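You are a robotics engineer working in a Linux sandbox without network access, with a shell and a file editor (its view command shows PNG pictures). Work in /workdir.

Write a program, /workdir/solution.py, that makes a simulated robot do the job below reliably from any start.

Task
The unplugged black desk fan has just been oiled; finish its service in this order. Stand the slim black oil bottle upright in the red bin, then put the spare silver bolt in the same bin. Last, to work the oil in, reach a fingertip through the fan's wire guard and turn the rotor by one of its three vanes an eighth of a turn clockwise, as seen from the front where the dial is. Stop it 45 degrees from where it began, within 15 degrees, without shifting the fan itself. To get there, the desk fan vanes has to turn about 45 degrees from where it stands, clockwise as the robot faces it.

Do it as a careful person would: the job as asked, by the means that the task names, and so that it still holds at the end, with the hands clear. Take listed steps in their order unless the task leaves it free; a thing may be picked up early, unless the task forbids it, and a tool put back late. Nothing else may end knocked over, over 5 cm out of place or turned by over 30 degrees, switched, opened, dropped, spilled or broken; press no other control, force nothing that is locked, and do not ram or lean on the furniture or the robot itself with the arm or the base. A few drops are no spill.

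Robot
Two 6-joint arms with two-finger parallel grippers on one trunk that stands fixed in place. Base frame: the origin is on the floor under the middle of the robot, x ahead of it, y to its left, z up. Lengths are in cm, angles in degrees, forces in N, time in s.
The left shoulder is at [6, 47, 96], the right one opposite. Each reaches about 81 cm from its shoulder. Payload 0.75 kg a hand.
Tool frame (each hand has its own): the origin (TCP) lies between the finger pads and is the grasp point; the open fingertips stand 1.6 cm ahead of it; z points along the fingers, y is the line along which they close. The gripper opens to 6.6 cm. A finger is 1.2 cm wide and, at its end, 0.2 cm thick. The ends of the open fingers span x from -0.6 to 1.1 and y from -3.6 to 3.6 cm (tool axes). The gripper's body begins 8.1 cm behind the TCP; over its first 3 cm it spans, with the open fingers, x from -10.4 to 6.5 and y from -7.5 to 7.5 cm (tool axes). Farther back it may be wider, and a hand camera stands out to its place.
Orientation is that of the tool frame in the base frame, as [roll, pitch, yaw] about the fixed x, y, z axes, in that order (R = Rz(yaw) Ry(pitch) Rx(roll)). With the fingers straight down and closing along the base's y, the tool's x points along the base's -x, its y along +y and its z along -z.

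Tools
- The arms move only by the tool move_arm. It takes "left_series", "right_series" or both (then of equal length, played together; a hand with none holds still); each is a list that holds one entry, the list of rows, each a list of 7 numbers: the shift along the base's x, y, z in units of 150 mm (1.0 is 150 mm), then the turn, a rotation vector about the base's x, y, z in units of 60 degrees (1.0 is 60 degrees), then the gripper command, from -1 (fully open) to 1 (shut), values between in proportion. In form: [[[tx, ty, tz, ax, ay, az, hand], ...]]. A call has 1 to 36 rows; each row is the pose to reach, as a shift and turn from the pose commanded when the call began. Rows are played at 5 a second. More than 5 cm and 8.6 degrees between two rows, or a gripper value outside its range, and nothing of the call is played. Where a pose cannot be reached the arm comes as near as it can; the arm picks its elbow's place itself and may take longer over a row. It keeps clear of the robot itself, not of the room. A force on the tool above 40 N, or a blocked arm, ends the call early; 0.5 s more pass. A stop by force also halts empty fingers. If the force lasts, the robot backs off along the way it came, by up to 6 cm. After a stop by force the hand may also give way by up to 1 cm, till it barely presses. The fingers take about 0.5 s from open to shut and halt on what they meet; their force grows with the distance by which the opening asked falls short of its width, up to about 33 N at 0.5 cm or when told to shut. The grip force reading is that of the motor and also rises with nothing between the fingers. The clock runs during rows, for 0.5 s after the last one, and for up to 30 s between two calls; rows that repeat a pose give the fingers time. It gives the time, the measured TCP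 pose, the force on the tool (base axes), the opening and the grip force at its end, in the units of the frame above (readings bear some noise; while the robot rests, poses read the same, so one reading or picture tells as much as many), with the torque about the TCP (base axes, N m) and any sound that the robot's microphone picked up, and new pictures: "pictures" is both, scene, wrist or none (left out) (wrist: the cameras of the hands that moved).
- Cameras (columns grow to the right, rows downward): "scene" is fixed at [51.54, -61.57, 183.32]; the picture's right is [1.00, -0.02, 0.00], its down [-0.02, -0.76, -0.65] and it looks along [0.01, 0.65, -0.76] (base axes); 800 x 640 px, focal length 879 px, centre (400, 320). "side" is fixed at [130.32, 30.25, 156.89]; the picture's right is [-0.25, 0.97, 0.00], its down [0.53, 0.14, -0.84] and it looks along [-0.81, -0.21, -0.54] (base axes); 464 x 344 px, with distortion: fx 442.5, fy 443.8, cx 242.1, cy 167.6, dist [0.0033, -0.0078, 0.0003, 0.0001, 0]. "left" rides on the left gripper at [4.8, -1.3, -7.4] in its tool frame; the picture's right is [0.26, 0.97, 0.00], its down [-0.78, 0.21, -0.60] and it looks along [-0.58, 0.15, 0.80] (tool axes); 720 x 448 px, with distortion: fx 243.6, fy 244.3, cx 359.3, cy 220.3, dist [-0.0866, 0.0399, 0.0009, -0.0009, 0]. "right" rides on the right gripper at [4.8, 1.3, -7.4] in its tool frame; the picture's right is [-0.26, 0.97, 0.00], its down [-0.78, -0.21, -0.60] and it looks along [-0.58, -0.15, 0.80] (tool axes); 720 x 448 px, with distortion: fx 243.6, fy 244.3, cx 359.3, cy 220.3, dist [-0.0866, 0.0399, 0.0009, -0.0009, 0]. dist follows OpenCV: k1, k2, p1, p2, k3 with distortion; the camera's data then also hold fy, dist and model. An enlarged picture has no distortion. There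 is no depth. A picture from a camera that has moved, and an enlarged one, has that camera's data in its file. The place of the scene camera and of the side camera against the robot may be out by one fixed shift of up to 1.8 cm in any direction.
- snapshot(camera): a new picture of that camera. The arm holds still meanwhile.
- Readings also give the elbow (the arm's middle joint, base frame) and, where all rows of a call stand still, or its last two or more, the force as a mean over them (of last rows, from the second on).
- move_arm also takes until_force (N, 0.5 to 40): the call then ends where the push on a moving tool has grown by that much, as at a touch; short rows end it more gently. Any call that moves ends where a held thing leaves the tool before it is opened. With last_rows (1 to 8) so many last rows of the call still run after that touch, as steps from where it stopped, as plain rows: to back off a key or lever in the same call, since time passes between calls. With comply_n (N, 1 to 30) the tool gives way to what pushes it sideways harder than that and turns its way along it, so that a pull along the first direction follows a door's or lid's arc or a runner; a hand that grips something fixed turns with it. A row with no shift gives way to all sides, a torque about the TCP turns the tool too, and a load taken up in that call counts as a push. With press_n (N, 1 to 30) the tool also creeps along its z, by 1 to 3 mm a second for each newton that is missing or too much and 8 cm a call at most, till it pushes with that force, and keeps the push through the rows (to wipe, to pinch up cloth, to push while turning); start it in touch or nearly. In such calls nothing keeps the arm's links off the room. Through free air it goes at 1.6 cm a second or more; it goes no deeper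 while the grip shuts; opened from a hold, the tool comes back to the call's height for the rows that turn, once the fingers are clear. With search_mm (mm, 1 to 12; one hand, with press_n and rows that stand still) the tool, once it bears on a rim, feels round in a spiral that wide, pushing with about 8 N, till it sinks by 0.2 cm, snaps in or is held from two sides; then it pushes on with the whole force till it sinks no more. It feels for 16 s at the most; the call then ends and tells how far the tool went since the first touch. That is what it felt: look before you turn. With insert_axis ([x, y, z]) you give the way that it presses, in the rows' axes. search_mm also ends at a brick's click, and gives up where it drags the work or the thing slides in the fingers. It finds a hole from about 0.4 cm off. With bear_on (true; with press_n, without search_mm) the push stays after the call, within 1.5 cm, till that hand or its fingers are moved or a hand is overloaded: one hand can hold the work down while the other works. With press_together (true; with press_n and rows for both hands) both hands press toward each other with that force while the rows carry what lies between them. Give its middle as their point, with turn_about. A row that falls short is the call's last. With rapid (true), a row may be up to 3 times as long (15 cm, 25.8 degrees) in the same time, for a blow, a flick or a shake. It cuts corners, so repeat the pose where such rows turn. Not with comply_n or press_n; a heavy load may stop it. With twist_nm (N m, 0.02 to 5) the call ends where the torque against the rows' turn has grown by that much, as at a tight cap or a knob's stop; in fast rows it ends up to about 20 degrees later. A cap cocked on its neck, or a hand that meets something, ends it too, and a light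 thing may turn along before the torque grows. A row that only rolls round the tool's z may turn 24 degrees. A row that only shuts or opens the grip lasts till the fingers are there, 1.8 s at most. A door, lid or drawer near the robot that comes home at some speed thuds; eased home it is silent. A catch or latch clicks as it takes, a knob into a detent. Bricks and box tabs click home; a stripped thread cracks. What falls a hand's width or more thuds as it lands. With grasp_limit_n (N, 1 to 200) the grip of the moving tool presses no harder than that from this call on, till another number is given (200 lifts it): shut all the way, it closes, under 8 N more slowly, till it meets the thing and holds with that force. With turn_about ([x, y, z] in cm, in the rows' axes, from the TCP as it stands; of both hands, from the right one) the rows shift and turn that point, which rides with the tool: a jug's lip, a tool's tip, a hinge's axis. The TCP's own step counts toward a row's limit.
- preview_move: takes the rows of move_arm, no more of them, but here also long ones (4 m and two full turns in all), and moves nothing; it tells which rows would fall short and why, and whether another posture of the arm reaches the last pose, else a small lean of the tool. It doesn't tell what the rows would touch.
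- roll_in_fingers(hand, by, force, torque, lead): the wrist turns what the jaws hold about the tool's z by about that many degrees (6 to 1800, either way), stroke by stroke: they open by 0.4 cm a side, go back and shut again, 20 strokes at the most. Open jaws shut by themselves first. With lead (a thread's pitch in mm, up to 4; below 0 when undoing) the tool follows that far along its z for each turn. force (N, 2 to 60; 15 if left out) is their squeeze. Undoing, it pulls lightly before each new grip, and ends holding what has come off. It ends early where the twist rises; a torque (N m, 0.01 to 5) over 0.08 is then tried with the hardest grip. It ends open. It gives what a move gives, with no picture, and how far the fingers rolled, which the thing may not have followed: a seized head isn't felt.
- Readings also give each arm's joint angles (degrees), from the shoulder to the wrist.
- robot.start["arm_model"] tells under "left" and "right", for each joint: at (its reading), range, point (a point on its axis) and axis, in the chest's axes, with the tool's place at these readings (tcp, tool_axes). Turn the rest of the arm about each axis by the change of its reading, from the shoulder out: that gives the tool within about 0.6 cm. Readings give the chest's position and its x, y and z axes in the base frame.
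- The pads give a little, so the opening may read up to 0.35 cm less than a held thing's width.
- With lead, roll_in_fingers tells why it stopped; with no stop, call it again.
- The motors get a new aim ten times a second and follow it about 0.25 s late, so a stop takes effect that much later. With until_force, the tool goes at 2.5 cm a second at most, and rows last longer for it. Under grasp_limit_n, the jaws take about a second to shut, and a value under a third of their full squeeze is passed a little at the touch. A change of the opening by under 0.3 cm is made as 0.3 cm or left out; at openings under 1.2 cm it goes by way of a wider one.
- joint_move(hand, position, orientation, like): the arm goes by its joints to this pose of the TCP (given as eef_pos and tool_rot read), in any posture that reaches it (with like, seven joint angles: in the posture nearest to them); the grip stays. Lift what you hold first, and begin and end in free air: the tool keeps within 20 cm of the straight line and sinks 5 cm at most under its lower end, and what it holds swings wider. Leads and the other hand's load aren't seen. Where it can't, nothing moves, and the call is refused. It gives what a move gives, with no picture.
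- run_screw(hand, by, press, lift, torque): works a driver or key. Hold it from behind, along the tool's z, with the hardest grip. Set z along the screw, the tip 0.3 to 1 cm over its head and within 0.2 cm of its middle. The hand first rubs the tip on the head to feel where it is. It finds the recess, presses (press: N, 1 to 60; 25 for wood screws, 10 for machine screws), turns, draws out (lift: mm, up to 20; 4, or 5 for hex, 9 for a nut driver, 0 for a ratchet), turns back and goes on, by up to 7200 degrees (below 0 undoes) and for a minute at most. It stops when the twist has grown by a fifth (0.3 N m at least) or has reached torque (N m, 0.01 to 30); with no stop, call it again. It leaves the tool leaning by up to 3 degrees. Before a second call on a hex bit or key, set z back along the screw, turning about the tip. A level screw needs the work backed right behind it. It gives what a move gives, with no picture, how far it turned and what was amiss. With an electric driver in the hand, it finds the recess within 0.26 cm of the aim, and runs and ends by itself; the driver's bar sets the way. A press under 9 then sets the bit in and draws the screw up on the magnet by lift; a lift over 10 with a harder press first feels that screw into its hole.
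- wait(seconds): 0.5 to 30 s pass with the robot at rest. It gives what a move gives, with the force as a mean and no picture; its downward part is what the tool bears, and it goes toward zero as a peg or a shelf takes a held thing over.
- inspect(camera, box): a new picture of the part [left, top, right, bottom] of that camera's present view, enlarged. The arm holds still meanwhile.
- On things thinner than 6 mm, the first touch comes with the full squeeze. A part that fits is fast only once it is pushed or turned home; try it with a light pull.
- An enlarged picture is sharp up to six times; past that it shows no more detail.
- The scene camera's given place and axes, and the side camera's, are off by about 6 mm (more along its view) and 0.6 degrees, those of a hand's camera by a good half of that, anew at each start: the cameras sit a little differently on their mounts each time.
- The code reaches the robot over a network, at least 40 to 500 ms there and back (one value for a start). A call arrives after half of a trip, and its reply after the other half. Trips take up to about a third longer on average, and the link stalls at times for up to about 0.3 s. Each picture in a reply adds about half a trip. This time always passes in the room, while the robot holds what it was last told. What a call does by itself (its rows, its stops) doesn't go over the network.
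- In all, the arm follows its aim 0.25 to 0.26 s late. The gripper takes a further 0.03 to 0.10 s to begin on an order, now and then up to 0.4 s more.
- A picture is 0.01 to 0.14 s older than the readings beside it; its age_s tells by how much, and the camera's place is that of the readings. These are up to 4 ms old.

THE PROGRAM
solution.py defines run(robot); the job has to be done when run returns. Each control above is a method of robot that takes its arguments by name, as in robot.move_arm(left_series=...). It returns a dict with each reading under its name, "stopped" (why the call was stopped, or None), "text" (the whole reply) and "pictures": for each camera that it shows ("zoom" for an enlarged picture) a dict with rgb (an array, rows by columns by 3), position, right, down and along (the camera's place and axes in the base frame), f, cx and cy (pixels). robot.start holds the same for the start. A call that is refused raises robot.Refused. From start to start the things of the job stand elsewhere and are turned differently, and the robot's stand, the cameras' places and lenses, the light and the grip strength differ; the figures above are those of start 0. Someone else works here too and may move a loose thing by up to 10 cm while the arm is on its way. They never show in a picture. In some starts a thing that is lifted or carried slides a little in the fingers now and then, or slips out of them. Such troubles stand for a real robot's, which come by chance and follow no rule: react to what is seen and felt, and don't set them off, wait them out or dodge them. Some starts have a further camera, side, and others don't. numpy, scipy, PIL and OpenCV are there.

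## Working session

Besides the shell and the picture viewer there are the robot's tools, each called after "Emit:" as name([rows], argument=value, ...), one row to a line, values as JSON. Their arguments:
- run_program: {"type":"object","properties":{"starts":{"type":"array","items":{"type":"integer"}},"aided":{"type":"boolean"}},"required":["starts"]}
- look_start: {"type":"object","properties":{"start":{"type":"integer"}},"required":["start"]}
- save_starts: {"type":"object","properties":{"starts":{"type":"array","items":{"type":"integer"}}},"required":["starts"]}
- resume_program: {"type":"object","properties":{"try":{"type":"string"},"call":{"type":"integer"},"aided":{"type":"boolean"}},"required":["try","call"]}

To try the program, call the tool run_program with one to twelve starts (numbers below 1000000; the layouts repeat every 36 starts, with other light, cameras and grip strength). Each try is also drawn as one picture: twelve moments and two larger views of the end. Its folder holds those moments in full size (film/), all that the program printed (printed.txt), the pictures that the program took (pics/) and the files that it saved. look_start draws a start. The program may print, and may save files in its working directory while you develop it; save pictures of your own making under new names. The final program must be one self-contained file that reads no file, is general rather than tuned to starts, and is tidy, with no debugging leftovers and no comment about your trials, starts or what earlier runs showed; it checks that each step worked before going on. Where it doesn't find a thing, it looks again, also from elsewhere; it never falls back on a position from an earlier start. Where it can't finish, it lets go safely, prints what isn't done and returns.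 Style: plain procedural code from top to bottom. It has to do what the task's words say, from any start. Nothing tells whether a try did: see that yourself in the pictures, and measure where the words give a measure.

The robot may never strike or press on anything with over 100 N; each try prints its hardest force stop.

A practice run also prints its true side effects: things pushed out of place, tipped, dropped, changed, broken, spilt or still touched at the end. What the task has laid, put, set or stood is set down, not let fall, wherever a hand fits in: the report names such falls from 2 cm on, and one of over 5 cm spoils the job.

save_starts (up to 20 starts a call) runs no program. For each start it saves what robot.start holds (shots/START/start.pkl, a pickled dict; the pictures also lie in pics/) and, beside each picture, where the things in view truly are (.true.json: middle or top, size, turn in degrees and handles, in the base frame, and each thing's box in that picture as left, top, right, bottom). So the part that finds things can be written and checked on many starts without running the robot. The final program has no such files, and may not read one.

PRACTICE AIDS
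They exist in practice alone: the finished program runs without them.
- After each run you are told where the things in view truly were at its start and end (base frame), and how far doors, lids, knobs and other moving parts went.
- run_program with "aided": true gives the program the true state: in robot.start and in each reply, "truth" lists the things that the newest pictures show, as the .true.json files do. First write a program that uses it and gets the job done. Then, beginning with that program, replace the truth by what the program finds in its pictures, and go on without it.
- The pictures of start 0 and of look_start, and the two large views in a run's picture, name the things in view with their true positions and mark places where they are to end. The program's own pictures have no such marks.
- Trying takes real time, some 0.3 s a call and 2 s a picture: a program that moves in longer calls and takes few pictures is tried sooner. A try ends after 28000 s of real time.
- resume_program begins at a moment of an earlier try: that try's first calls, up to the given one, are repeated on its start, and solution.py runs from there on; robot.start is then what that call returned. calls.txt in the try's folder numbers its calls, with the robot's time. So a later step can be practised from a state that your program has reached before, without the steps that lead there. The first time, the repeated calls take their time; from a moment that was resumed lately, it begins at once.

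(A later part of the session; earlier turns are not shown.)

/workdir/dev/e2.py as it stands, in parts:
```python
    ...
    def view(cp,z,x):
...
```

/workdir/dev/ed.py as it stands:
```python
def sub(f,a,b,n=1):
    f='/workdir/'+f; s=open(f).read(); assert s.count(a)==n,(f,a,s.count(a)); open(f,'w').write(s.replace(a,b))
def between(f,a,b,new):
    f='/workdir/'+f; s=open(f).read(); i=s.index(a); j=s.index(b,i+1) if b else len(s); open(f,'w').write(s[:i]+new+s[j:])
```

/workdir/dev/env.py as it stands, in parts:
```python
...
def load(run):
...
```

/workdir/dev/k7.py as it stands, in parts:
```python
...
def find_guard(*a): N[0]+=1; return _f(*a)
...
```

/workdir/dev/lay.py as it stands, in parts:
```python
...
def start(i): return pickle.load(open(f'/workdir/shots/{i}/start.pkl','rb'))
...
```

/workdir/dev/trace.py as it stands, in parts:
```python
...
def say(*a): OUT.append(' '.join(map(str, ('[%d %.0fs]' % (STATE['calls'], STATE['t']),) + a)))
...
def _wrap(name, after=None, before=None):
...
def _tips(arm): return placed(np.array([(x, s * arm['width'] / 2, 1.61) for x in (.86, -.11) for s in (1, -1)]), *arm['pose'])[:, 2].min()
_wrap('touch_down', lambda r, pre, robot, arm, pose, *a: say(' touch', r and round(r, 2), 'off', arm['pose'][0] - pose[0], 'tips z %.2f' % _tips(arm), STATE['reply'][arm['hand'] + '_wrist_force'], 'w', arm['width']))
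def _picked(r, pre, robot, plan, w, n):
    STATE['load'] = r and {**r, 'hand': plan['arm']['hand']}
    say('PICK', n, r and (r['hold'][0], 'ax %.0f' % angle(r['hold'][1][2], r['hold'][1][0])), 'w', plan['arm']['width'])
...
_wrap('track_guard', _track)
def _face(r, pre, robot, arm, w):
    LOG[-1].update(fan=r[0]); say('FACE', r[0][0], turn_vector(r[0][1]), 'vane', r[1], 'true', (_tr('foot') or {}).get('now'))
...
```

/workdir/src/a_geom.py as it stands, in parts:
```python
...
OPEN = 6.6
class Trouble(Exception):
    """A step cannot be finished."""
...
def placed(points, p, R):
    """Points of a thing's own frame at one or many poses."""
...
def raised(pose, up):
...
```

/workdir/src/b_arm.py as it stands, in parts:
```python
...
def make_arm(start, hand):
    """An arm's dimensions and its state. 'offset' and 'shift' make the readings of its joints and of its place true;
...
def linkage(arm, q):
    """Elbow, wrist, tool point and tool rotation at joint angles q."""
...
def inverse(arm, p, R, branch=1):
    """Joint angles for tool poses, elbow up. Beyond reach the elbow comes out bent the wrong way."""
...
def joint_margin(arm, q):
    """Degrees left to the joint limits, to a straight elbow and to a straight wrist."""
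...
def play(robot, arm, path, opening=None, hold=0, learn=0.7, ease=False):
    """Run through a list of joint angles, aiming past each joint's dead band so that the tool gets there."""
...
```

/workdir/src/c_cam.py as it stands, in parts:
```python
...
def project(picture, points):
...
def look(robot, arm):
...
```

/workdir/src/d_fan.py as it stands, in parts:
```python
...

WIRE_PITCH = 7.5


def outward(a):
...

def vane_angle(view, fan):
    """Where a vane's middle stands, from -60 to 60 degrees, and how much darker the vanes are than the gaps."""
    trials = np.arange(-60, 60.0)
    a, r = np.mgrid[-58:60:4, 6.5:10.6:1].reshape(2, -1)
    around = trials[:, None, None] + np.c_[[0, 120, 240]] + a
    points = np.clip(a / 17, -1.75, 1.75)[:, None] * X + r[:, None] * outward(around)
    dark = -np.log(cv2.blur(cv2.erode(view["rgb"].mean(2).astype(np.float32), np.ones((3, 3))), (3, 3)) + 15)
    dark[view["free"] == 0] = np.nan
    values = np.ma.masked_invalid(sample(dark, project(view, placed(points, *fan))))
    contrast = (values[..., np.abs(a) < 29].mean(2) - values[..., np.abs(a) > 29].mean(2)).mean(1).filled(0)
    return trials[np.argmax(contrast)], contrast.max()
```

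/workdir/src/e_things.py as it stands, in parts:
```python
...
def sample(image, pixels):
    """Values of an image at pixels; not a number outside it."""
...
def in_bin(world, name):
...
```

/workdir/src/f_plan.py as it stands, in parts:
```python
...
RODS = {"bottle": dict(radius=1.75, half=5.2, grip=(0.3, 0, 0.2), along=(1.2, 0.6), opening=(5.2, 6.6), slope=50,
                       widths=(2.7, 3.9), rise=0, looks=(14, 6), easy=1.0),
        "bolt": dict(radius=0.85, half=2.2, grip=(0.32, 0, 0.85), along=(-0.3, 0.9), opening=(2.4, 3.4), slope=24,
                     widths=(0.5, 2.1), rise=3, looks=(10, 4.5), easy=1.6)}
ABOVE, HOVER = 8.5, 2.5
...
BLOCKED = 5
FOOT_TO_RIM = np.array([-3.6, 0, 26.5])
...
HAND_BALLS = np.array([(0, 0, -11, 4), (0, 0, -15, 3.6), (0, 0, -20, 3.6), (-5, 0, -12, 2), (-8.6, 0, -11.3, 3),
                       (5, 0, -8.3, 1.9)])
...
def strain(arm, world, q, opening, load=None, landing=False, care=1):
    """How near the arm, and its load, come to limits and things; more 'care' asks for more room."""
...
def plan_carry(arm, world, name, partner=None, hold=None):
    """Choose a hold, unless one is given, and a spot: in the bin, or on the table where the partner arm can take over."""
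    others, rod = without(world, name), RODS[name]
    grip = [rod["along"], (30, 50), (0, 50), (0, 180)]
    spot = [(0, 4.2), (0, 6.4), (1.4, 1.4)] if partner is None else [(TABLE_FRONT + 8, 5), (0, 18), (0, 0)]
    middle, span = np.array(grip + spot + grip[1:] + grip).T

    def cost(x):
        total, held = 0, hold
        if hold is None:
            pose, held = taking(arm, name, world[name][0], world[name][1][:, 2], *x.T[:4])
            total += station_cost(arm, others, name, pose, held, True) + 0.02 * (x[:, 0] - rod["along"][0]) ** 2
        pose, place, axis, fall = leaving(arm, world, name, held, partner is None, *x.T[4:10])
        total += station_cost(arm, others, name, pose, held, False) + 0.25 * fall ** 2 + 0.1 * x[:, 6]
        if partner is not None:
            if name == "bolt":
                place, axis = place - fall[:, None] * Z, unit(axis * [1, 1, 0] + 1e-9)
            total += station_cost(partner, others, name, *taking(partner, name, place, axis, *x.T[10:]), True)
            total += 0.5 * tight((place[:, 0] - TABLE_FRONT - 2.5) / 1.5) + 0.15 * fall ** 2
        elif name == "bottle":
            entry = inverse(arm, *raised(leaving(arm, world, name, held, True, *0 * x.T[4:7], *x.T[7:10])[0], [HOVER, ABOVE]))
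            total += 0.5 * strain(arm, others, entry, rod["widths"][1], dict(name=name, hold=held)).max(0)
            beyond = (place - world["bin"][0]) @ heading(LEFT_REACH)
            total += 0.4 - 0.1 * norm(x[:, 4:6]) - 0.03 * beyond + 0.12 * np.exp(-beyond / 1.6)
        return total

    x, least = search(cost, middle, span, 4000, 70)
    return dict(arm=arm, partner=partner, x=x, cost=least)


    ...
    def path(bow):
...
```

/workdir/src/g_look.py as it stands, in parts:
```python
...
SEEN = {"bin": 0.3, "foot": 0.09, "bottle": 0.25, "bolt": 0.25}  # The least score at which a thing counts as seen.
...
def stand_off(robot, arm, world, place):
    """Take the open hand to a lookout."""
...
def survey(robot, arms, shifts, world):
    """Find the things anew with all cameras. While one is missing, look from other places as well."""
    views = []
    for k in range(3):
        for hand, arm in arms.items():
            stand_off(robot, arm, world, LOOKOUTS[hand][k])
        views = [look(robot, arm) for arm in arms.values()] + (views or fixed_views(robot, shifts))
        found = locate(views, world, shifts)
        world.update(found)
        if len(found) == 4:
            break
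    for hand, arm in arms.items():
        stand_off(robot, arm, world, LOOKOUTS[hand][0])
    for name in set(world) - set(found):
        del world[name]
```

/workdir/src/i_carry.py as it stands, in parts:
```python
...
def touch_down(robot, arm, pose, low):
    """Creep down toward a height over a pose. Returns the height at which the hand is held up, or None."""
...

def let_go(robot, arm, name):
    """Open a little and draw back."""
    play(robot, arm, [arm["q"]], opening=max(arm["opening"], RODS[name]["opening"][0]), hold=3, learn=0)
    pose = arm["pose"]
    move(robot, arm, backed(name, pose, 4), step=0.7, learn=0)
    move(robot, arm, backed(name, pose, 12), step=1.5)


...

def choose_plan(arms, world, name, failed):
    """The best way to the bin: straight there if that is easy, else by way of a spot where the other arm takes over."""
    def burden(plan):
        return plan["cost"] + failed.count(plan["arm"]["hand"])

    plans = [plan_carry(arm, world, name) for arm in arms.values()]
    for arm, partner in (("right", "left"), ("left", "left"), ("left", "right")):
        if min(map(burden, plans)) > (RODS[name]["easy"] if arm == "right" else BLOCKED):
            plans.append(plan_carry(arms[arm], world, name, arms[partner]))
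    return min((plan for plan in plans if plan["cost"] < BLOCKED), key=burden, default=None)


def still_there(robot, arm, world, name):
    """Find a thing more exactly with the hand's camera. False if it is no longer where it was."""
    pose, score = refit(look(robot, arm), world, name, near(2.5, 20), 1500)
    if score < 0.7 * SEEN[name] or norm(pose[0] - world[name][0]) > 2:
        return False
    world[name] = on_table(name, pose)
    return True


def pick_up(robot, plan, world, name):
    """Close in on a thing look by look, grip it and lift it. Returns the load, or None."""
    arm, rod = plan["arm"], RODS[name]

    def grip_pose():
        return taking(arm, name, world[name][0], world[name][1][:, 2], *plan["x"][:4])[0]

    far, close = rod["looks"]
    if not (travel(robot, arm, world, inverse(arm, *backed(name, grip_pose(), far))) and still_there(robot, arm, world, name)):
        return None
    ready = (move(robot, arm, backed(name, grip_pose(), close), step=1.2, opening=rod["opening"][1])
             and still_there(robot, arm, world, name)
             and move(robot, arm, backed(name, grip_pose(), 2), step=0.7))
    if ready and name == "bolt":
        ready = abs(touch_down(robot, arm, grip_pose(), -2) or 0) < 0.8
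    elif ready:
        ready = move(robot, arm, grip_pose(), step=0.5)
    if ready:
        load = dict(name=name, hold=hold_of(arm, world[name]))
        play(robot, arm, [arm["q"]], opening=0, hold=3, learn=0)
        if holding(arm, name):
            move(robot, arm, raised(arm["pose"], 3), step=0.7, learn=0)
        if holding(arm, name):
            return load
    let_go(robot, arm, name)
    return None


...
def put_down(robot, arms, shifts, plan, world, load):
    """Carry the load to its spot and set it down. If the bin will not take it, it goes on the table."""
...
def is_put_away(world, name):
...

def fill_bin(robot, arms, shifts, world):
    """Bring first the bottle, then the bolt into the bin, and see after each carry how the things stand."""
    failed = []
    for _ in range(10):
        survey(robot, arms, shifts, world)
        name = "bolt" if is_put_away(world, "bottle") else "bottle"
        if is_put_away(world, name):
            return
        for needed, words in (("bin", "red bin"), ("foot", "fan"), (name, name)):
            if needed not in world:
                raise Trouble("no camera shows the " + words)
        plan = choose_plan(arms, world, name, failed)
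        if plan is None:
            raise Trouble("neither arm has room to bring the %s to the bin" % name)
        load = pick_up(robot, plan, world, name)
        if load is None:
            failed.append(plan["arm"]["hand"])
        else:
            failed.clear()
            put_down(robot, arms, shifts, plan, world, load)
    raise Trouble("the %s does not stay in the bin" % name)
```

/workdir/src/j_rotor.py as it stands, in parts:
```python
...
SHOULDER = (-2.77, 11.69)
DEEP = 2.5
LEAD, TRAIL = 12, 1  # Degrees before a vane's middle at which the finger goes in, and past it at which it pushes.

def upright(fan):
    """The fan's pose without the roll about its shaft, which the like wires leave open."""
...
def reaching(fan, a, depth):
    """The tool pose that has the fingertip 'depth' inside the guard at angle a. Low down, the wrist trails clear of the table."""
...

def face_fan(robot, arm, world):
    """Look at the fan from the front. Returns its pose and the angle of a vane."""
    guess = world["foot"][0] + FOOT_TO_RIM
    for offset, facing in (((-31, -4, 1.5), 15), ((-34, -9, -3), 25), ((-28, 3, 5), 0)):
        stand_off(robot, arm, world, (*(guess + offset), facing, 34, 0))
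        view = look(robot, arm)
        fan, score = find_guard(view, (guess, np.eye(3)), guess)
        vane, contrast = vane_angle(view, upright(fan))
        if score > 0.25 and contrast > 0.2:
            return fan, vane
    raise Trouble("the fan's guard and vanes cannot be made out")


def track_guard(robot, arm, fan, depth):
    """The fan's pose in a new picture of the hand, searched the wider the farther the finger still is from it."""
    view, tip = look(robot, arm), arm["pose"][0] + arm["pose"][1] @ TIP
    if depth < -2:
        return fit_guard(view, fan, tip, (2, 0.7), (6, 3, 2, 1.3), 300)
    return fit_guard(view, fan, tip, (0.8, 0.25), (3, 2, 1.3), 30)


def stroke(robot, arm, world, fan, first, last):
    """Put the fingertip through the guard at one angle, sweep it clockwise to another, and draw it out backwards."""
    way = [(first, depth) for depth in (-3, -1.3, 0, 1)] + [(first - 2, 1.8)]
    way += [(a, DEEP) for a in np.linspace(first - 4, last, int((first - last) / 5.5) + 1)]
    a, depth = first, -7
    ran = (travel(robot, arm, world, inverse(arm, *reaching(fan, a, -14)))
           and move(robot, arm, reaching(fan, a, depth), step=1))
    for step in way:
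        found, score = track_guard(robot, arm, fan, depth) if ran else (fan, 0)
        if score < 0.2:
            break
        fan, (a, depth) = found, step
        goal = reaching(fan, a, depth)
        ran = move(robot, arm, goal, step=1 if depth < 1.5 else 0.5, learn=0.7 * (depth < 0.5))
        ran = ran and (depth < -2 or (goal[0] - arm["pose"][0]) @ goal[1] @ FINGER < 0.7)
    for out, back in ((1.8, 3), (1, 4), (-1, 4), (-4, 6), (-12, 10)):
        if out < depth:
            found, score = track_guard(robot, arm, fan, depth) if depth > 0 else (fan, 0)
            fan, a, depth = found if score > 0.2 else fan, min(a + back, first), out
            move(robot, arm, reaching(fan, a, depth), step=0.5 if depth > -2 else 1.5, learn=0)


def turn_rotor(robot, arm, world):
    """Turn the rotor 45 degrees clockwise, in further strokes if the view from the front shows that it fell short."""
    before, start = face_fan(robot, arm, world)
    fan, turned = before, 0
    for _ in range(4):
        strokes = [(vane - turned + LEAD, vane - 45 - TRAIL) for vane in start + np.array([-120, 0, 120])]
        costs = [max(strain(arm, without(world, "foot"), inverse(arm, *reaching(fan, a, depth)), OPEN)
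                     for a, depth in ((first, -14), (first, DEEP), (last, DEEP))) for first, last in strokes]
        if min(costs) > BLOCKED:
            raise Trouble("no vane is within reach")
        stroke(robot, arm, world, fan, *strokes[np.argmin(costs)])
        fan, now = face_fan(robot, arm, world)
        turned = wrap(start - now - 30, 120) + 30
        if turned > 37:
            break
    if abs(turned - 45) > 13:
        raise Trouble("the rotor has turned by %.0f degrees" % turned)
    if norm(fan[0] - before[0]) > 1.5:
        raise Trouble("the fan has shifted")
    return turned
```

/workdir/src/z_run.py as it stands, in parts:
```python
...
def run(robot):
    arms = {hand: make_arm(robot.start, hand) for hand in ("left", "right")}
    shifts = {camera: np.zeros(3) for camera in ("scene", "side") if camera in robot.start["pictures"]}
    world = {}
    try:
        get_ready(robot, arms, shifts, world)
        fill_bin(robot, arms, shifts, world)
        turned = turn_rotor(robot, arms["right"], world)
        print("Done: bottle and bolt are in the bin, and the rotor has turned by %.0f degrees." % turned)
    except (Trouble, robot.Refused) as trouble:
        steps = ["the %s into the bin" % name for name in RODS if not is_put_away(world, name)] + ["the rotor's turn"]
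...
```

```bash
cd /workdir && python3 - <<'EOF'
import sys; sys.path.insert(0,'dev')
from ed import *
between('src/d_fan.py','def vane_angle',None,'''def vane_angle(view, fan):
    """Where a vane's middle stands, from -60 to 60 degrees, and how much darker it is inside the vanes' edges than outside."""
    trials = np.arange(-60, 60.0)
    side, past, r = np.mgrid[-1:2:2, -7.5:8:1, 6.5:10.6:0.5].reshape(3, -1)
    points = 1.9 * side[:, None] * X + r[:, None] * outward(trials[:, None, None] + np.c_[[0, 120, 240]] + side * (VANE + past))
    dark = -np.log(cv2.medianBlur(view["rgb"].mean(2).astype(np.float32), 5) + 15)
    dark[view["free"] == 0] = np.nan
    values = np.ma.masked_invalid(sample(dark, project(view, placed(points, *fan))))
    contrast = (values[..., past < 0].mean(2) - values[..., past > 0].mean(2)).mean(1).filled(0)
    return trials[np.argmax(contrast)], contrast.max()


''')
sub('src/d_fan.py','WIRE_PITCH = 7.5\n','WIRE_PITCH = 7.5\nVANE = 34  # The angle from a vane\'s middle to its edges.\n')
EOF
cd dev; python3 -c "
from ev import *
D=pickle.load(open('/tmp/vanes.pkl','rb'))
print(np.array([np.add(vane_angle(v,f),[now,0]) for run,v,f,now in D]).T)"
cd ..; grep "guard d" runs/023_start10/trace.txt | cut -c1-130; grep "guard d" runs/023_start19/trace.txt | head -20 | cut -c1-130;  grep "guard d" runs/023_start5/trace.txt | head -20 | cut -c1-130
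```

```text
[[ 1.    0.7   0.7   1.7   0.    0.3  -0.2   0.8   0.2   0.    0.2   1.    1.9   1.5   1.   -0.1 ]
 [ 0.6   0.58  0.55  0.54  0.65  0.58  0.55  0.57  0.57  0.69  0.65  0.7   0.57  0.56  0.57  0.55]]
[196 500s]  guard d-7.0 sc 0.42 tip x -8.79 r 15.18 a 10.9 jump 0.18 true [72.0, -20.0, 111.5] [1.0, 0.0, 0.0] -0.0
[198 503s]  guard d-3.0 sc 0.30 tip x -4.99 r 13.21 a 10.9 jump 0.19 true [72.0, -20.0, 111.5] [1.0, 0.0, 0.0] -0.0
[200 505s]  guard d-1.3 sc 0.34 tip x -3.89 r 12.21 a 12.5 jump 0.15 true [72.0, -20.0, 111.5] [1.0, 0.0, 0.0] -0.0
[202 507s]  guard d0.0 sc 0.31 tip x -2.90 r 11.65 a 11.4 jump 0.14 true [72.0, -20.0, 111.5] [1.0, 0.0, 0.0] -0.0
[204 509s]  guard d1.0 sc 0.35 tip x -1.70 r 11.33 a 11.1 jump 0.16 true [72.0, -20.0, 111.5] [1.0, 0.0, 0.0] -0.0
[206 511s]  guard d1.8 sc 0.32 tip x -1.15 r 10.64 a 11.4 jump 0.39 true [72.0, -20.0, 111.5] [1.0, 0.0, 0.0] -0.0
[208 513s]  guard d2.5 sc 0.32 tip x -0.54 r 10.36 a 6.9 jump 0.09 true [72.0, -20.0, 111.5] [1.0, 0.0, 0.0] -0.0
[210 516s]  guard d2.5 sc 0.37 tip x -0.58 r 10.43 a 1.7 jump 0.16 true [72.0, -20.0, 111.5] [1.0, 0.0, 0.0] -0.0
[212 518s]  guard d2.5 sc 0.36 tip x -0.35 r 10.44 a -4.0 jump 0.22 true [72.0, -20.0, 111.5] [1.0, 0.0, 0.0] 0.0
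[214 521s]  guard d2.5 sc 0.35 tip x -0.81 r 10.57 a -10.6 jump 0.33 true [72.0, -20.0, 111.5] [1.0, 0.0, 0.0] 0.8
[216 524s]  guard d2.5 sc 0.36 tip x -0.70 r 10.20 a -14.7 jump 0.33 true [72.1, -20.0, 111.5] [1.0, 0.01, 0.0] 5.3
[218 526s]  guard d2.5 sc 0.39 tip x -0.75 r 10.29 a -20.8 jump 0.08 true [72.1, -20.0, 111.5] [1.0, 0.01, 0.0] 11.0
[220 528s]  guard d2.5 sc 0.41 tip x -0.76 r 10.41 a -26.2 jump 0.07 true [72.1, -20.0, 111.5] [1.0, 0.01, 0.0] 16.4
[222 531s]  guard d2.5 sc 0.42 tip x -0.74 r 10.51 a -27.3 jump 0.16 true [72.3, -20.1, 111.5] [1.0, 0.01, -0.01] 17.7
[224 534s]  guard d2.5 sc 0.39 tip x -0.70 r 10.52 a -35.1 jump 0.18 true [72.2, -20.1, 111.5] [1.0, 0.02, 0.0] 25.4
[226 536s]  guard d2.5 sc 0.36 tip x -0.70 r 10.63 a -45.8 jump 0.18 true [72.2, -20.1, 111.5] [1.0, 0.02, 0.0] 35.6
[228 538s]  guard d2.5 sc 0.35 tip x -0.75 r 10.56 a -50.6 jump 0.06 true [72.2, -20.1, 111.5] [1.0, 0.02, 0.0] 39.8
[230 541s]  guard d1.8 sc 0.39 tip x -1.23 r 10.57 a -45.8 jump 0.39 true [72.2, -20.1, 111.5] [1.0, 0.02, 0.0] 40.2
[232 543s]  guard d1.0 sc 0.35 tip x -2.07 r 11.41 a -42.8 jump 0.31 true [72.2, -20.1, 111.5] [1.0, 0.02, 0.0] 40.2
[201 539s]  guard d-7.0 sc 0.42 tip x -8.65 r 15.46 a 7.4 jump 0.12 true [72.0, -20.0, 111.5] [1.0, 0.0, 0.0] -0.0
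[203 542s]  guard d-3.0 sc 0.38 tip x -5.17 r 13.21 a 8.1 jump 0.13 true [72.0, -20.0, 111.5] [1.0, 0.0, 0.0] -0.0
[205 545s]  guard d-1.3 sc 0.41 tip x -3.89 r 12.36 a 7.7 jump 0.16 true [72.0, -20.0, 111.5] [1.0, 0.0, 0.0] -0.0
[207 548s]  guard d0.0 sc 0.36 tip x -2.59 r 11.71 a 8.0 jump 0.02 true [72.0, -20.0, 111.5] [1.0, 0.0, 0.0] -0.0
[209 550s]  guard d1.0 sc 0.35 tip x -1.84 r 11.19 a 8.3 jump 0.14 true [72.0, -20.0, 111.5] [1.0, 0.0, 0.0] -0.0
[211 553s]  guard d1.8 sc 0.35 tip x -1.08 r 10.68 a 6.6 jump 0.24 true [72.0, -20.0, 111.5] [1.0, 0.0, 0.0] -0.0
[213 555s]  guard d2.5 sc 0.39 tip x -0.66 r 10.46 a -0.5 jump 0.48 true [72.0, -20.0, 111.5] [1.0, 0.0, 0.0] -0.0
[215 558s]  guard d2.5 sc 0.38 tip x -0.51 r 10.42 a -3.8 jump 0.09 true [72.0, -20.0, 111.5] [1.0, 0.0, 0.0] -0.0
[217 561s]  guard d2.5 sc 0.38 tip x -0.73 r 10.46 a -9.7 jump 0.11 true [72.0, -20.0, 111.5] [1.0, 0.0, 0.0] 1.2
[219 564s]  guard d2.5 sc 0.37 tip x -0.67 r 10.43 a -13.1 jump 0.14 true [72.0, -20.0, 111.5] [1.0, 0.0, 0.0] 5.2
[221 567s]  guard d2.5 sc 0.39 tip x -0.75 r 10.51 a -21.6 jump 0.06 true [72.0, -20.0, 111.5] [1.0, 0.0, 0.0] 11.9
[223 570s]  guard d2.5 sc 0.39 tip x -0.73 r 10.49 a -25.9 jump 0.16 true [72.1, -20.0, 111.5] [1.0, 0.01, 0.0] 16.2
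[225 573s]  guard d2.5 sc 0.42 tip x -0.72 r 10.54 a -28.1 jump 0.05 true [72.1, -20.0, 111.5] [1.0, 0.01, 0.0] 18.7
[227 576s]  guard d2.5 sc 0.37 tip x -0.52 r 10.46 a -37.7 jump 0.11 true [72.1, -20.1, 111.5] [1.0, 0.01, 0.0] 43.9
[229 579s]  guard d2.5 sc 0.40 tip x -0.92 r 10.74 a -44.8 jump 0.21 true [72.1, -20.1, 111.5] [1.0, 0.01, 0.0] 43.9
[231 582s]  guard d2.5 sc 0.42 tip x -0.68 r 10.30 a -48.5 jump 0.25 true [72.1, -20.1, 111.5] [1.0, 0.01, 0.0] 43.9
[233 585s]  guard d2.5 sc 0.41 tip x -0.84 r 10.51 a -55.9 jump 0.02 true [72.1, -20.1, 111.5] [1.0, 0.01, 0.0] 43.9
[235 588s]  guard d1.8 sc 0.39 tip x -1.40 r 11.20 a -51.9 jump 0.12 true [72.1, -20.1, 111.5] [1.0, 0.01, 0.0] 43.9
[237 591s]  guard d1.0 sc 0.40 tip x -2.00 r 11.46 a -46.5 jump 0.07 true [72.1, -20.1, 111.5] [1.0, 0.01, 0.0] 43.9
[245 616s]  guard d-7.0 sc 0.48 tip x -8.52 r 15.29 a -24.7 jump 0.09 true [72.1, -20.1, 111.5] [1.0, 0.01, 0.0] 43.9
[174 455s]  guard d-7.0 sc 0.41 tip x -8.66 r 15.12 a 10.7 jump 0.16 true [72.0, -25.0, 111.5] [1.0, 0.0, 0.0] -0.0
[176 458s]  guard d-3.0 sc 0.35 tip x -4.92 r 12.93 a 11.8 jump 0.38 true [72.0, -25.0, 111.5] [1.0, 0.0, 0.0] -0.0
[178 461s]  guard d-1.3 sc 0.33 tip x -4.03 r 12.33 a 10.7 jump 0.25 true [72.0, -25.0, 111.5] [1.0, 0.0, 0.0] -0.0
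[180 463s]  guard d0.0 sc 0.35 tip x -2.80 r 11.73 a 12.1 jump 0.10 true [72.0, -25.0, 111.5] [1.0, 0.0, 0.0] -0.0
[182 465s]  guard d1.0 sc 0.33 tip x -1.80 r 11.14 a 11.4 jump 0.08 true [72.0, -25.0, 111.5] [1.0, 0.0, 0.0] -0.0
[184 467s]  guard d1.8 sc 0.33 tip x -1.04 r 10.57 a 8.8 jump 0.28 true [72.0, -25.0, 111.5] [1.0, 0.0, 0.0] -0.0
[186 470s]  guard d2.5 sc 0.36 tip x -0.52 r 10.44 a 6.1 jump 0.15 true [72.0, -25.0, 111.5] [1.0, 0.0, 0.0] -0.0
[188 472s]  guard d2.5 sc 0.40 tip x -0.55 r 10.49 a 2.0 jump 0.06 true [72.0, -25.0, 111.5] [1.0, 0.0, 0.0] -0.0
[190 475s]  guard d2.5 sc 0.39 tip x -0.45 r 10.23 a -1.6 jump 0.38 true [72.0, -25.0, 111.5] [1.0, 0.0, 0.0] -0.0
[192 478s]  guard d2.5 sc 0.37 tip x -0.57 r 10.46 a -10.1 jump 0.12 true [72.0, -25.0, 111.5] [1.0, 0.0, 0.0] 3.6
[194 481s]  guard d2.5 sc 0.37 tip x -0.77 r 10.39 a -14.1 jump 0.15 true [72.0, -25.0, 111.5] [1.0, 0.0, 0.0] 6.2
[196 484s]  guard d2.5 sc 0.42 tip x -0.75 r 10.43 a -21.3 jump 0.01 true [72.0, -25.0, 111.5] [1.0, 0.0, 0.0] 12.8
[198 486s]  guard d2.5 sc 0.38 tip x -0.70 r 10.49 a -28.2 jump 0.13 true [72.0, -25.0, 111.5] [1.0, 0.0, 0.0] 18.7
[200 489s]  guard d2.5 sc 0.42 tip x -0.68 r 10.61 a -33.8 jump 0.08 true [72.0, -25.0, 111.5] [1.0, 0.0, 0.0] 24.2
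[202 492s]  guard d2.5 sc 0.43 tip x -0.69 r 10.59 a -38.1 jump 0.03 true [72.0, -25.0, 111.5] [1.0, 0.0, 0.0] 28.9
[204 494s]  guard d2.5 sc 0.41 tip x -0.73 r 10.74 a -44.6 jump 0.17 true [72.0, -25.0, 111.5] [1.0, 0.0, 0.0] 34.9
[206 497s]  guard d2.5 sc 0.42 tip x -0.68 r 10.55 a -50.2 jump 0.09 true [72.0, -25.0, 111.5] [1.0, 0.0, 0.0] 41.3
[208 500s]  guard d1.8 sc 0.43 tip x -1.27 r 11.10 a -46.8 jump 0.13 true [72.0, -25.0, 111.5] [1.0, 0.0, 0.0] 41.3
[210 502s]  guard d1.0 sc 0.42 tip x -1.91 r 11.50 a -41.4 jump 0.09 true [72.0, -25.0, 111.5] [1.0, 0.0, 0.0] 41.3
[218 526s]  guard d-7.0 sc 0.40 tip x -8.34 r 15.45 a -21.4 jump 0.20 true [72.0, -25.0, 111.5] [1.0, 0.0, 0.0] 41.3
```

```bash
cd /workdir/dev && cat > /tmp/r1.py <<'EOF'
import sys; sys.path.insert(0,'/workdir/dev')
from env import *
arm=make_arm(lay.start(0),'right')
for y in(-15,-20,-25):
    fan=(np.array([69.5,y,111.5]),np.eye(3))
    for a,d in((25,-14),(12,-14),(12,2.5),(-30,2.3),(-46,2.5),(-52,2),(-57,2),(-62,2),(-66,2),(-43,-4),(-33,-12)):
        q=inverse(arm,*reaching(fan,a,d)); e,w,p,R=linkage(arm,q)
        low=(placed(HAND_BALLS[:,:3],p,R)[:,2]-HAND_BALLS[:,3]).min()
        print(y,a,d,q.round(0),'margin %.0f'%joint_margin(arm,q),'strain %.2f'%strain(arm,{},q,OPEN),'low %.1f wrist'%low,w.round(0))
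EOF
python3 /tmp/r1.py
```

```text
-15 25 -14 [ -1.  -0.  88.  64.  47. -88.] margin 37 strain 0.02 low 117.3 wrist [ 42. -48. 127.]
-15 12 -14 [  -6.    1.  101.   89.   49. -108.] margin 39 strain 0.01 low 110.9 wrist [ 42. -51. 119.]
-15 12 2.5 [  5.  30.  62.  79.  39. -92.] margin 25 strain 0.06 low 109.2 wrist [ 56. -42. 118.]
-15 -30 2.3 [   7.   41.   78.  134.   55. -116.] margin 25 strain 0.06 low 96.4 wrist [ 56. -41. 100.]
-15 -46 2.5 [  11.   49.   75.  145.   62. -113.] margin 17 strain 0.15 low 91.1 wrist [ 57. -38.  95.]
-15 -52 2 [  12.   51.   75.  149.   66. -113.] margin 15 strain 0.20 low 88.9 wrist [ 56. -36.  93.]
-15 -57 2 [  14.   54.   73.  154.   68. -112.] margin 12 strain 0.33 low 87.2 wrist [ 56. -34.  91.]
-15 -62 2 [  16.   57.   70.  159.   70. -112.] margin 9 strain 0.87 low 85.6 wrist [ 56. -33.  89.]
-15 -66 2 [  18.   59.   68.  163.   72. -111.] margin 7 strain 7.25 low 84.4 wrist [ 56. -31.  88.]
-15 -43 -4 [   7.   40.   94.  143.   71. -119.] margin 26 strain 0.05 low 90.9 wrist [ 51. -42.  95.]
-15 -33 -12 [  -1.   26.  114.  135.   75. -126.] margin 36 strain 0.02 low 93.7 wrist [ 44. -48.  97.]
-20 25 -14 [ -9.   1.  87.  67.  54. -92.] margin 44 strain 0.01 low 117.3 wrist [ 42. -53. 127.]
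-20 12 -14 [ -13.    3.   99.   88.   57. -107.] margin 47 strain 0.01 low 110.9 wrist [ 42. -56. 119.]
-20 12 2.5 [ -0.  30.  63.  81.  45. -94.] margin 26 strain 0.06 low 109.2 wrist [ 56. -47. 118.]
-20 -30 2.3 [   1.   40.   79.  129.   59. -113.] margin 26 strain 0.06 low 96.4 wrist [ 56. -46. 100.]
-20 -46 2.5 [   5.   48.   77.  140.   66. -110.] margin 18 strain 0.13 low 91.1 wrist [ 57. -43.  95.]
-20 -52 2 [   7.   50.   78.  145.   69. -109.] margin 16 strain 0.17 low 88.9 wrist [ 56. -41.  93.]
-20 -57 2 [   9.   52.   76.  150.   72. -109.] margin 14 strain 0.29 low 87.2 wrist [ 56. -39.  91.]
-20 -62 2 [  11.   55.   75.  155.   74. -109.] margin 11 strain 0.80 low 85.6 wrist [ 56. -38.  89.]
-20 -66 2 [  12.   57.   73.  159.   75. -108.] margin 9 strain 7.15 low 84.4 wrist [ 56. -36.  88.]
-20 -43 -4 [   1.   39.   95.  138.   74. -116.] margin 27 strain 0.05 low 90.9 wrist [ 51. -47.  95.]
-20 -33 -12 [  -8.   27.  113.  128.   79. -122.] margin 39 strain 0.01 low 93.7 wrist [ 44. -53.  97.]
-25 25 -14 [-17.   3.  84.  68.  62. -95.] margin 47 strain 0.01 low 117.3 wrist [ 42. -58. 127.]
-25 12 -14 [ -21.    6.   96.   86.   64. -107.] margin 54 strain 0.00 low 110.9 wrist [ 42. -61. 119.]
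-25 12 2.5 [ -6.  30.  62.  81.  51. -94.] margin 25 strain 0.07 low 109.2 wrist [ 56. -52. 118.]
-25 -30 2.3 [  -4.   41.   79.  125.   63. -109.] margin 25 strain 0.06 low 96.4 wrist [ 56. -51. 100.]
-25 -46 2.5 [  -1.   47.   78.  136.   69. -107.] margin 19 strain 0.12 low 91.1 wrist [ 57. -48.  95.]
-25 -52 2 [   1.   49.   79.  140.   72. -106.] margin 17 strain 0.16 low 88.9 wrist [ 56. -46.  93.]
-25 -57 2 [   3.   52.   78.  145.   75. -106.] margin 14 strain 0.27 low 87.2 wrist [ 56. -44.  91.]
-25 -62 2 [   5.   54.   77.  150.   77. -105.] margin 12 strain 0.76 low 85.6 wrist [ 56. -43.  89.]
-25 -66 2 [   7.   56.   76.  154.   79. -105.] margin 10 strain 7.10 low 84.4 wrist [ 56. -41.  88.]
-25 -43 -4 [  -6.   39.   95.  132.   77. -112.] margin 27 strain 0.05 low 90.9 wrist [ 51. -52.  95.]
-25 -33 -12 [ -16.   28.  110.  122.   82. -118.] margin 38 strain 0.01 low 93.7 wrist [ 44. -58.  97.]
```

```bash
cd /workdir && python3 - <<'EOF'
import sys; sys.path.insert(0,'dev')
from ed import *
# --- bolt grip
sub('src/i_carry.py','''def let_go(robot, arm, name):''','''def pinch_low(robot, arm):
    """Narrow the fingers on the table. A leaning hand sinks meanwhile, so that its lower fingertip stays down."""
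    pose, width = arm["pose"], arm["width"]
    for opening, final in ((2.2, 2.2), (1.5, 0.8)):
        sink = 0.25 + abs(pose[1][2, 1]) * (width - final) / 2
        play(robot, arm, [inverse(arm, *raised(pose, -sink))], opening=opening, hold=1, learn=0)


def let_go(robot, arm, name):''')
sub('src/i_carry.py','''        ready = abs(touch_down(robot, arm, grip_pose(), -2) or 0) < 0.8
    elif''','''        ready = (touch_down(robot, arm, grip_pose(), -2) or 0) < 0.6 + abs(arm["pose"][1][2, 1]) * arm["width"] / 2
        if ready:
            pinch_low(robot, arm)
    elif''')
sub('src/i_carry.py','if score < 0.7 * SEEN[name] or','if score < RODS[name]["near"] or')
sub('src/f_plan.py','looks=(14, 6), easy=1.0)','looks=(14, 6), near=0.06, easy=1.0)')
sub('src/f_plan.py','looks=(10, 4.5), easy=1.6)','looks=(10, 4.5), near=0.15, easy=1.6)')
between('src/i_carry.py','def choose_plan','def still_there','''def route(plan):
    return plan["name"], plan["arm"]["hand"], plan["partner"] and plan["partner"]["hand"]


def choose_plan(arms, world, name, tried):
    """The best way to the bin: straight there if that is easy, else by way of a spot where the other arm takes over."""
    def burden(plan):
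        return plan["cost"] + tried.count(route(plan))

    plans = [plan_carry(arm, world, name) for arm in arms.values()]
    for arm, partner in (("right", "left"), ("left", "left"), ("left", "right")):
        if min(map(burden, plans)) > (RODS[name]["easy"] if arm == "right" else BLOCKED):
            plans.append(plan_carry(arms[arm], world, name, arms[partner]))
    return min((plan for plan in plans if plan["cost"] < BLOCKED), key=burden, default=None)


''')
sub('src/f_plan.py','return dict(arm=arm, partner=partner, x=x, cost=least)','return dict(name=name, arm=arm, partner=partner, x=x, cost=least)')
between('src/i_carry.py','def fill_bin',None,'''def fill_bin(robot, arms, shifts, world):
    """Bring first the bottle, then the bolt into the bin, and see after each carry how the things stand."""
    tried = []
    while True:
        survey(robot, arms, shifts, world)
        name = "bolt" if is_put_away(world, "bottle") else "bottle"
        if is_put_away(world, name):
            return
        for needed, words in (("bin", "red bin"), ("foot", "fan"), (name, name)):
            if needed not in world:
                raise Trouble("no camera shows the " + words)
        if len(tried) == 16:
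            raise Trouble("the %s is still not in the bin after many tries" % name)
        plan = choose_plan(arms, world, name, tried)
        if plan is None:
            raise Trouble("neither arm has room to bring the %s to the bin" % name)
        tried.append(route(plan))
        load = pick_up(robot, plan, world, name)
        if load is not None:
            put_down(robot, arms, shifts, plan, world, load)


''')
sub('src/g_look.py','''    """Find the things anew with all cameras. While one is missing, look from other places as well."""''',
'''    """Find the things anew with all cameras. While one is missing, look from other places as well.
    A bolt that was laid in the bin and shows nowhere else lies hidden behind the wall or the bottle."""''')
sub('src/g_look.py','''    for name in set(world) - set(found):
        del world[name]''','''    for name in set(world) - set(found) - ({"bolt"} if in_bin(world, "bolt") else set()):
        del world[name]''')
# --- rotor
sub('src/j_rotor.py','''DEEP = 2.5
LEAD, TRAIL = 12, 1 ''','''DEEP, SHALLOW = 2.55, 2.15  # The fingertip eases out as it sweeps, so that it never bears on the vane's slope.
LEAD, TRAIL = 12, 9 ''')
sub('src/j_rotor.py','''    way += [(a, DEEP) for a in np.linspace(first - 4, last, int((first - last) / 5.5) + 1)]''',
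'''    way += list(np.linspace((first - 4, DEEP), (last, SHALLOW), int((first - last) / 6) + 2))''')
sub('src/j_rotor.py','(last, DEEP))) for','(last, SHALLOW))) for')
sub('src/j_rotor.py','for out, back in ((1.8, 3), (1, 4), (-1, 4), (-4, 6), (-12, 10)):','for out, back in ((1.6, 4), (0.8, 5), (-1, 5), (-4, 8), (-12, 12)):')
between('src/j_rotor.py','def face_fan','def track_guard','''def face_fan(robot, arms, shifts, world):
    """Look at the fan from the front. Returns its pose and the angle of a vane."""
    for offset, facing in (((-31, -4, 1.5), 15), ((-34, -9, -3), 25), ((-28, 3, 5), 0)):
        if "foot" in world:
            guess = world["foot"][0] + FOOT_TO_RIM
            stand_off(robot, arms["right"], world, (*(guess + offset), facing, 34, 0))
            view = look(robot, arms["right"])
            fan, score = find_guard(view, (guess, np.eye(3)), guess)
            vane, contrast = vane_angle(view, upright(fan))
            if score > 0.25 and contrast > 0.25:
                return fan, vane
        survey(robot, arms, shifts, world)
    raise Trouble("the fan's guard and vanes cannot be made out")


''')
sub('src/j_rotor.py','def turn_rotor(robot, arm, world):','def turn_rotor(robot, arms, shifts, world):')
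sub('src/j_rotor.py','''    before, start = face_fan(robot, arm, world)
    fan, turned = before, 0''','''    before, start = face_fan(robot, arms, shifts, world)
    arm, fan, turned = arms["right"], before, 0''')
sub('src/j_rotor.py','fan, now = face_fan(robot, arm, world)','fan, now = face_fan(robot, arms, shifts, world)')
sub('src/j_rotor.py','if turned > 37:','if turned > 35:')
sub('src/z_run.py','turn_rotor(robot, arms["right"], world)','turn_rotor(robot, arms, shifts, world)')
sub('dev/trace.py','def _face(r, pre, robot, arm, w):','def _face(r, pre, *a):')
sub('dev/trace.py',"def _picked(","_wrap('pinch_low', lambda r, pre, robot, arm: say(' pinch', arm['pose'][0] - pre, 'tips z %.2f' % _tips(arm), 'roll %.2f' % arm['pose'][1][2, 1], 'w', arm['width']), lambda robot, arm: arm['pose'][0])\ndef _picked(")
EOF
./mk.sh dev/trace.py && timeout 500 python3 dev/fake.py 3 | tail -30 | cut -c1-160
```

```text
1275 solution.py
[149 0s] PICK bolt (array([-0.72,  0.  ,  0.38]), 'ax -40') w 0.8
[149 0s]  plan bolt left direct 0.88 [  0.6  51.1 -43.3  62.4  -1.1   1.9   0.   21.4  -2.6  32.1]
[153 0s]  watch [55.41 10.85 95.43] tilt None w 0.8
[153 0s]  find bin [57.45 10.91 85.  ] yaw 114  0.62
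[178 0s]  touch None off [ 0.23 -0.21  0.23] tips z 85.41 [0, 0, 0] w 0.8
[181 0s] PUT bolt [55.81 10.67 87.17] w 2.4
[189 0s] FACE [ 68.4 -25.  111.5] [0. 0. 0.] vane 0 true None
[192 0s]  guard d-7.0 sc 0.50 tip x -8.55 r 15.03 a 9.3 jump 0.00 true None None None
[194 0s]  guard d-3.0 sc 0.50 tip x -5.28 r 13.13 a 11.0 jump 0.00 true None None None
[196 0s]  guard d-1.3 sc 0.50 tip x -3.87 r 12.32 a 11.7 jump 0.00 true None None None
[198 0s]  guard d0.0 sc 0.50 tip x -2.76 r 11.68 a 11.9 jump 0.00 true None None None
[200 0s]  guard d1.0 sc 0.50 tip x -1.90 r 11.18 a 12.0 jump 0.00 true None None None
[202 0s]  guard d1.8 sc 0.50 tip x -1.19 r 10.79 a 10.6 jump 0.00 true None None None
[204 0s]  guard d2.5 sc 0.50 tip x -0.55 r 10.41 a 8.6 jump 0.00 true None None None
[206 0s]  guard d2.5 sc 0.50 tip x -0.83 r 10.46 a -0.3 jump 0.00 true None None None
[208 0s]  guard d2.5 sc 0.50 tip x -0.88 r 10.41 a -5.5 jump 0.00 true None None None
[210 0s]  guard d2.4 sc 0.50 tip x -0.92 r 10.46 a -10.9 jump 0.00 true None None None
[212 0s]  guard d2.4 sc 0.50 tip x -0.95 r 10.54 a -16.3 jump 0.00 true None None None
[214 0s]  guard d2.4 sc 0.50 tip x -0.99 r 10.62 a -21.6 jump 0.00 true None None None
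[216 0s]  guard d2.3 sc 0.50 tip x -1.02 r 10.69 a -26.8 jump 0.00 true None None None
[218 0s]  guard d2.3 sc 0.50 tip x -0.87 r 10.44 a -28.9 jump 0.00 true None None None
[220 0s]  guard d2.3 sc 0.50 tip x -1.09 r 10.84 a -37.3 jump 0.00 true None None None
[222 0s]  guard d2.2 sc 0.50 tip x -0.93 r 10.48 a -39.8 jump 0.00 true None None None
[224 0s]  guard d2.2 sc 0.50 tip x -0.97 r 10.50 a -45.3 jump 0.00 true None None None
[226 0s]  guard d2.2 sc 0.50 tip x -1.01 r 10.53 a -50.7 jump 0.00 true None None None
[228 0s]  guard d2.1 sc 0.50 tip x -1.04 r 10.54 a -55.9 jump 0.00 true None None None
[230 0s]  guard d1.6 sc 0.50 tip x -1.87 r 9.70 a -45.0 jump 0.00 true None None None
[232 0s]  guard d0.8 sc 0.50 tip x -2.57 r 10.24 a -38.7 jump 0.00 true None None None
[237 0s] FACE [ 68.4 -25.  111.5] [0. 0. 0.] vane -45 true None
```

```bash
cd /workdir && cp -r src old/src_024
```

```text
(no output)
```

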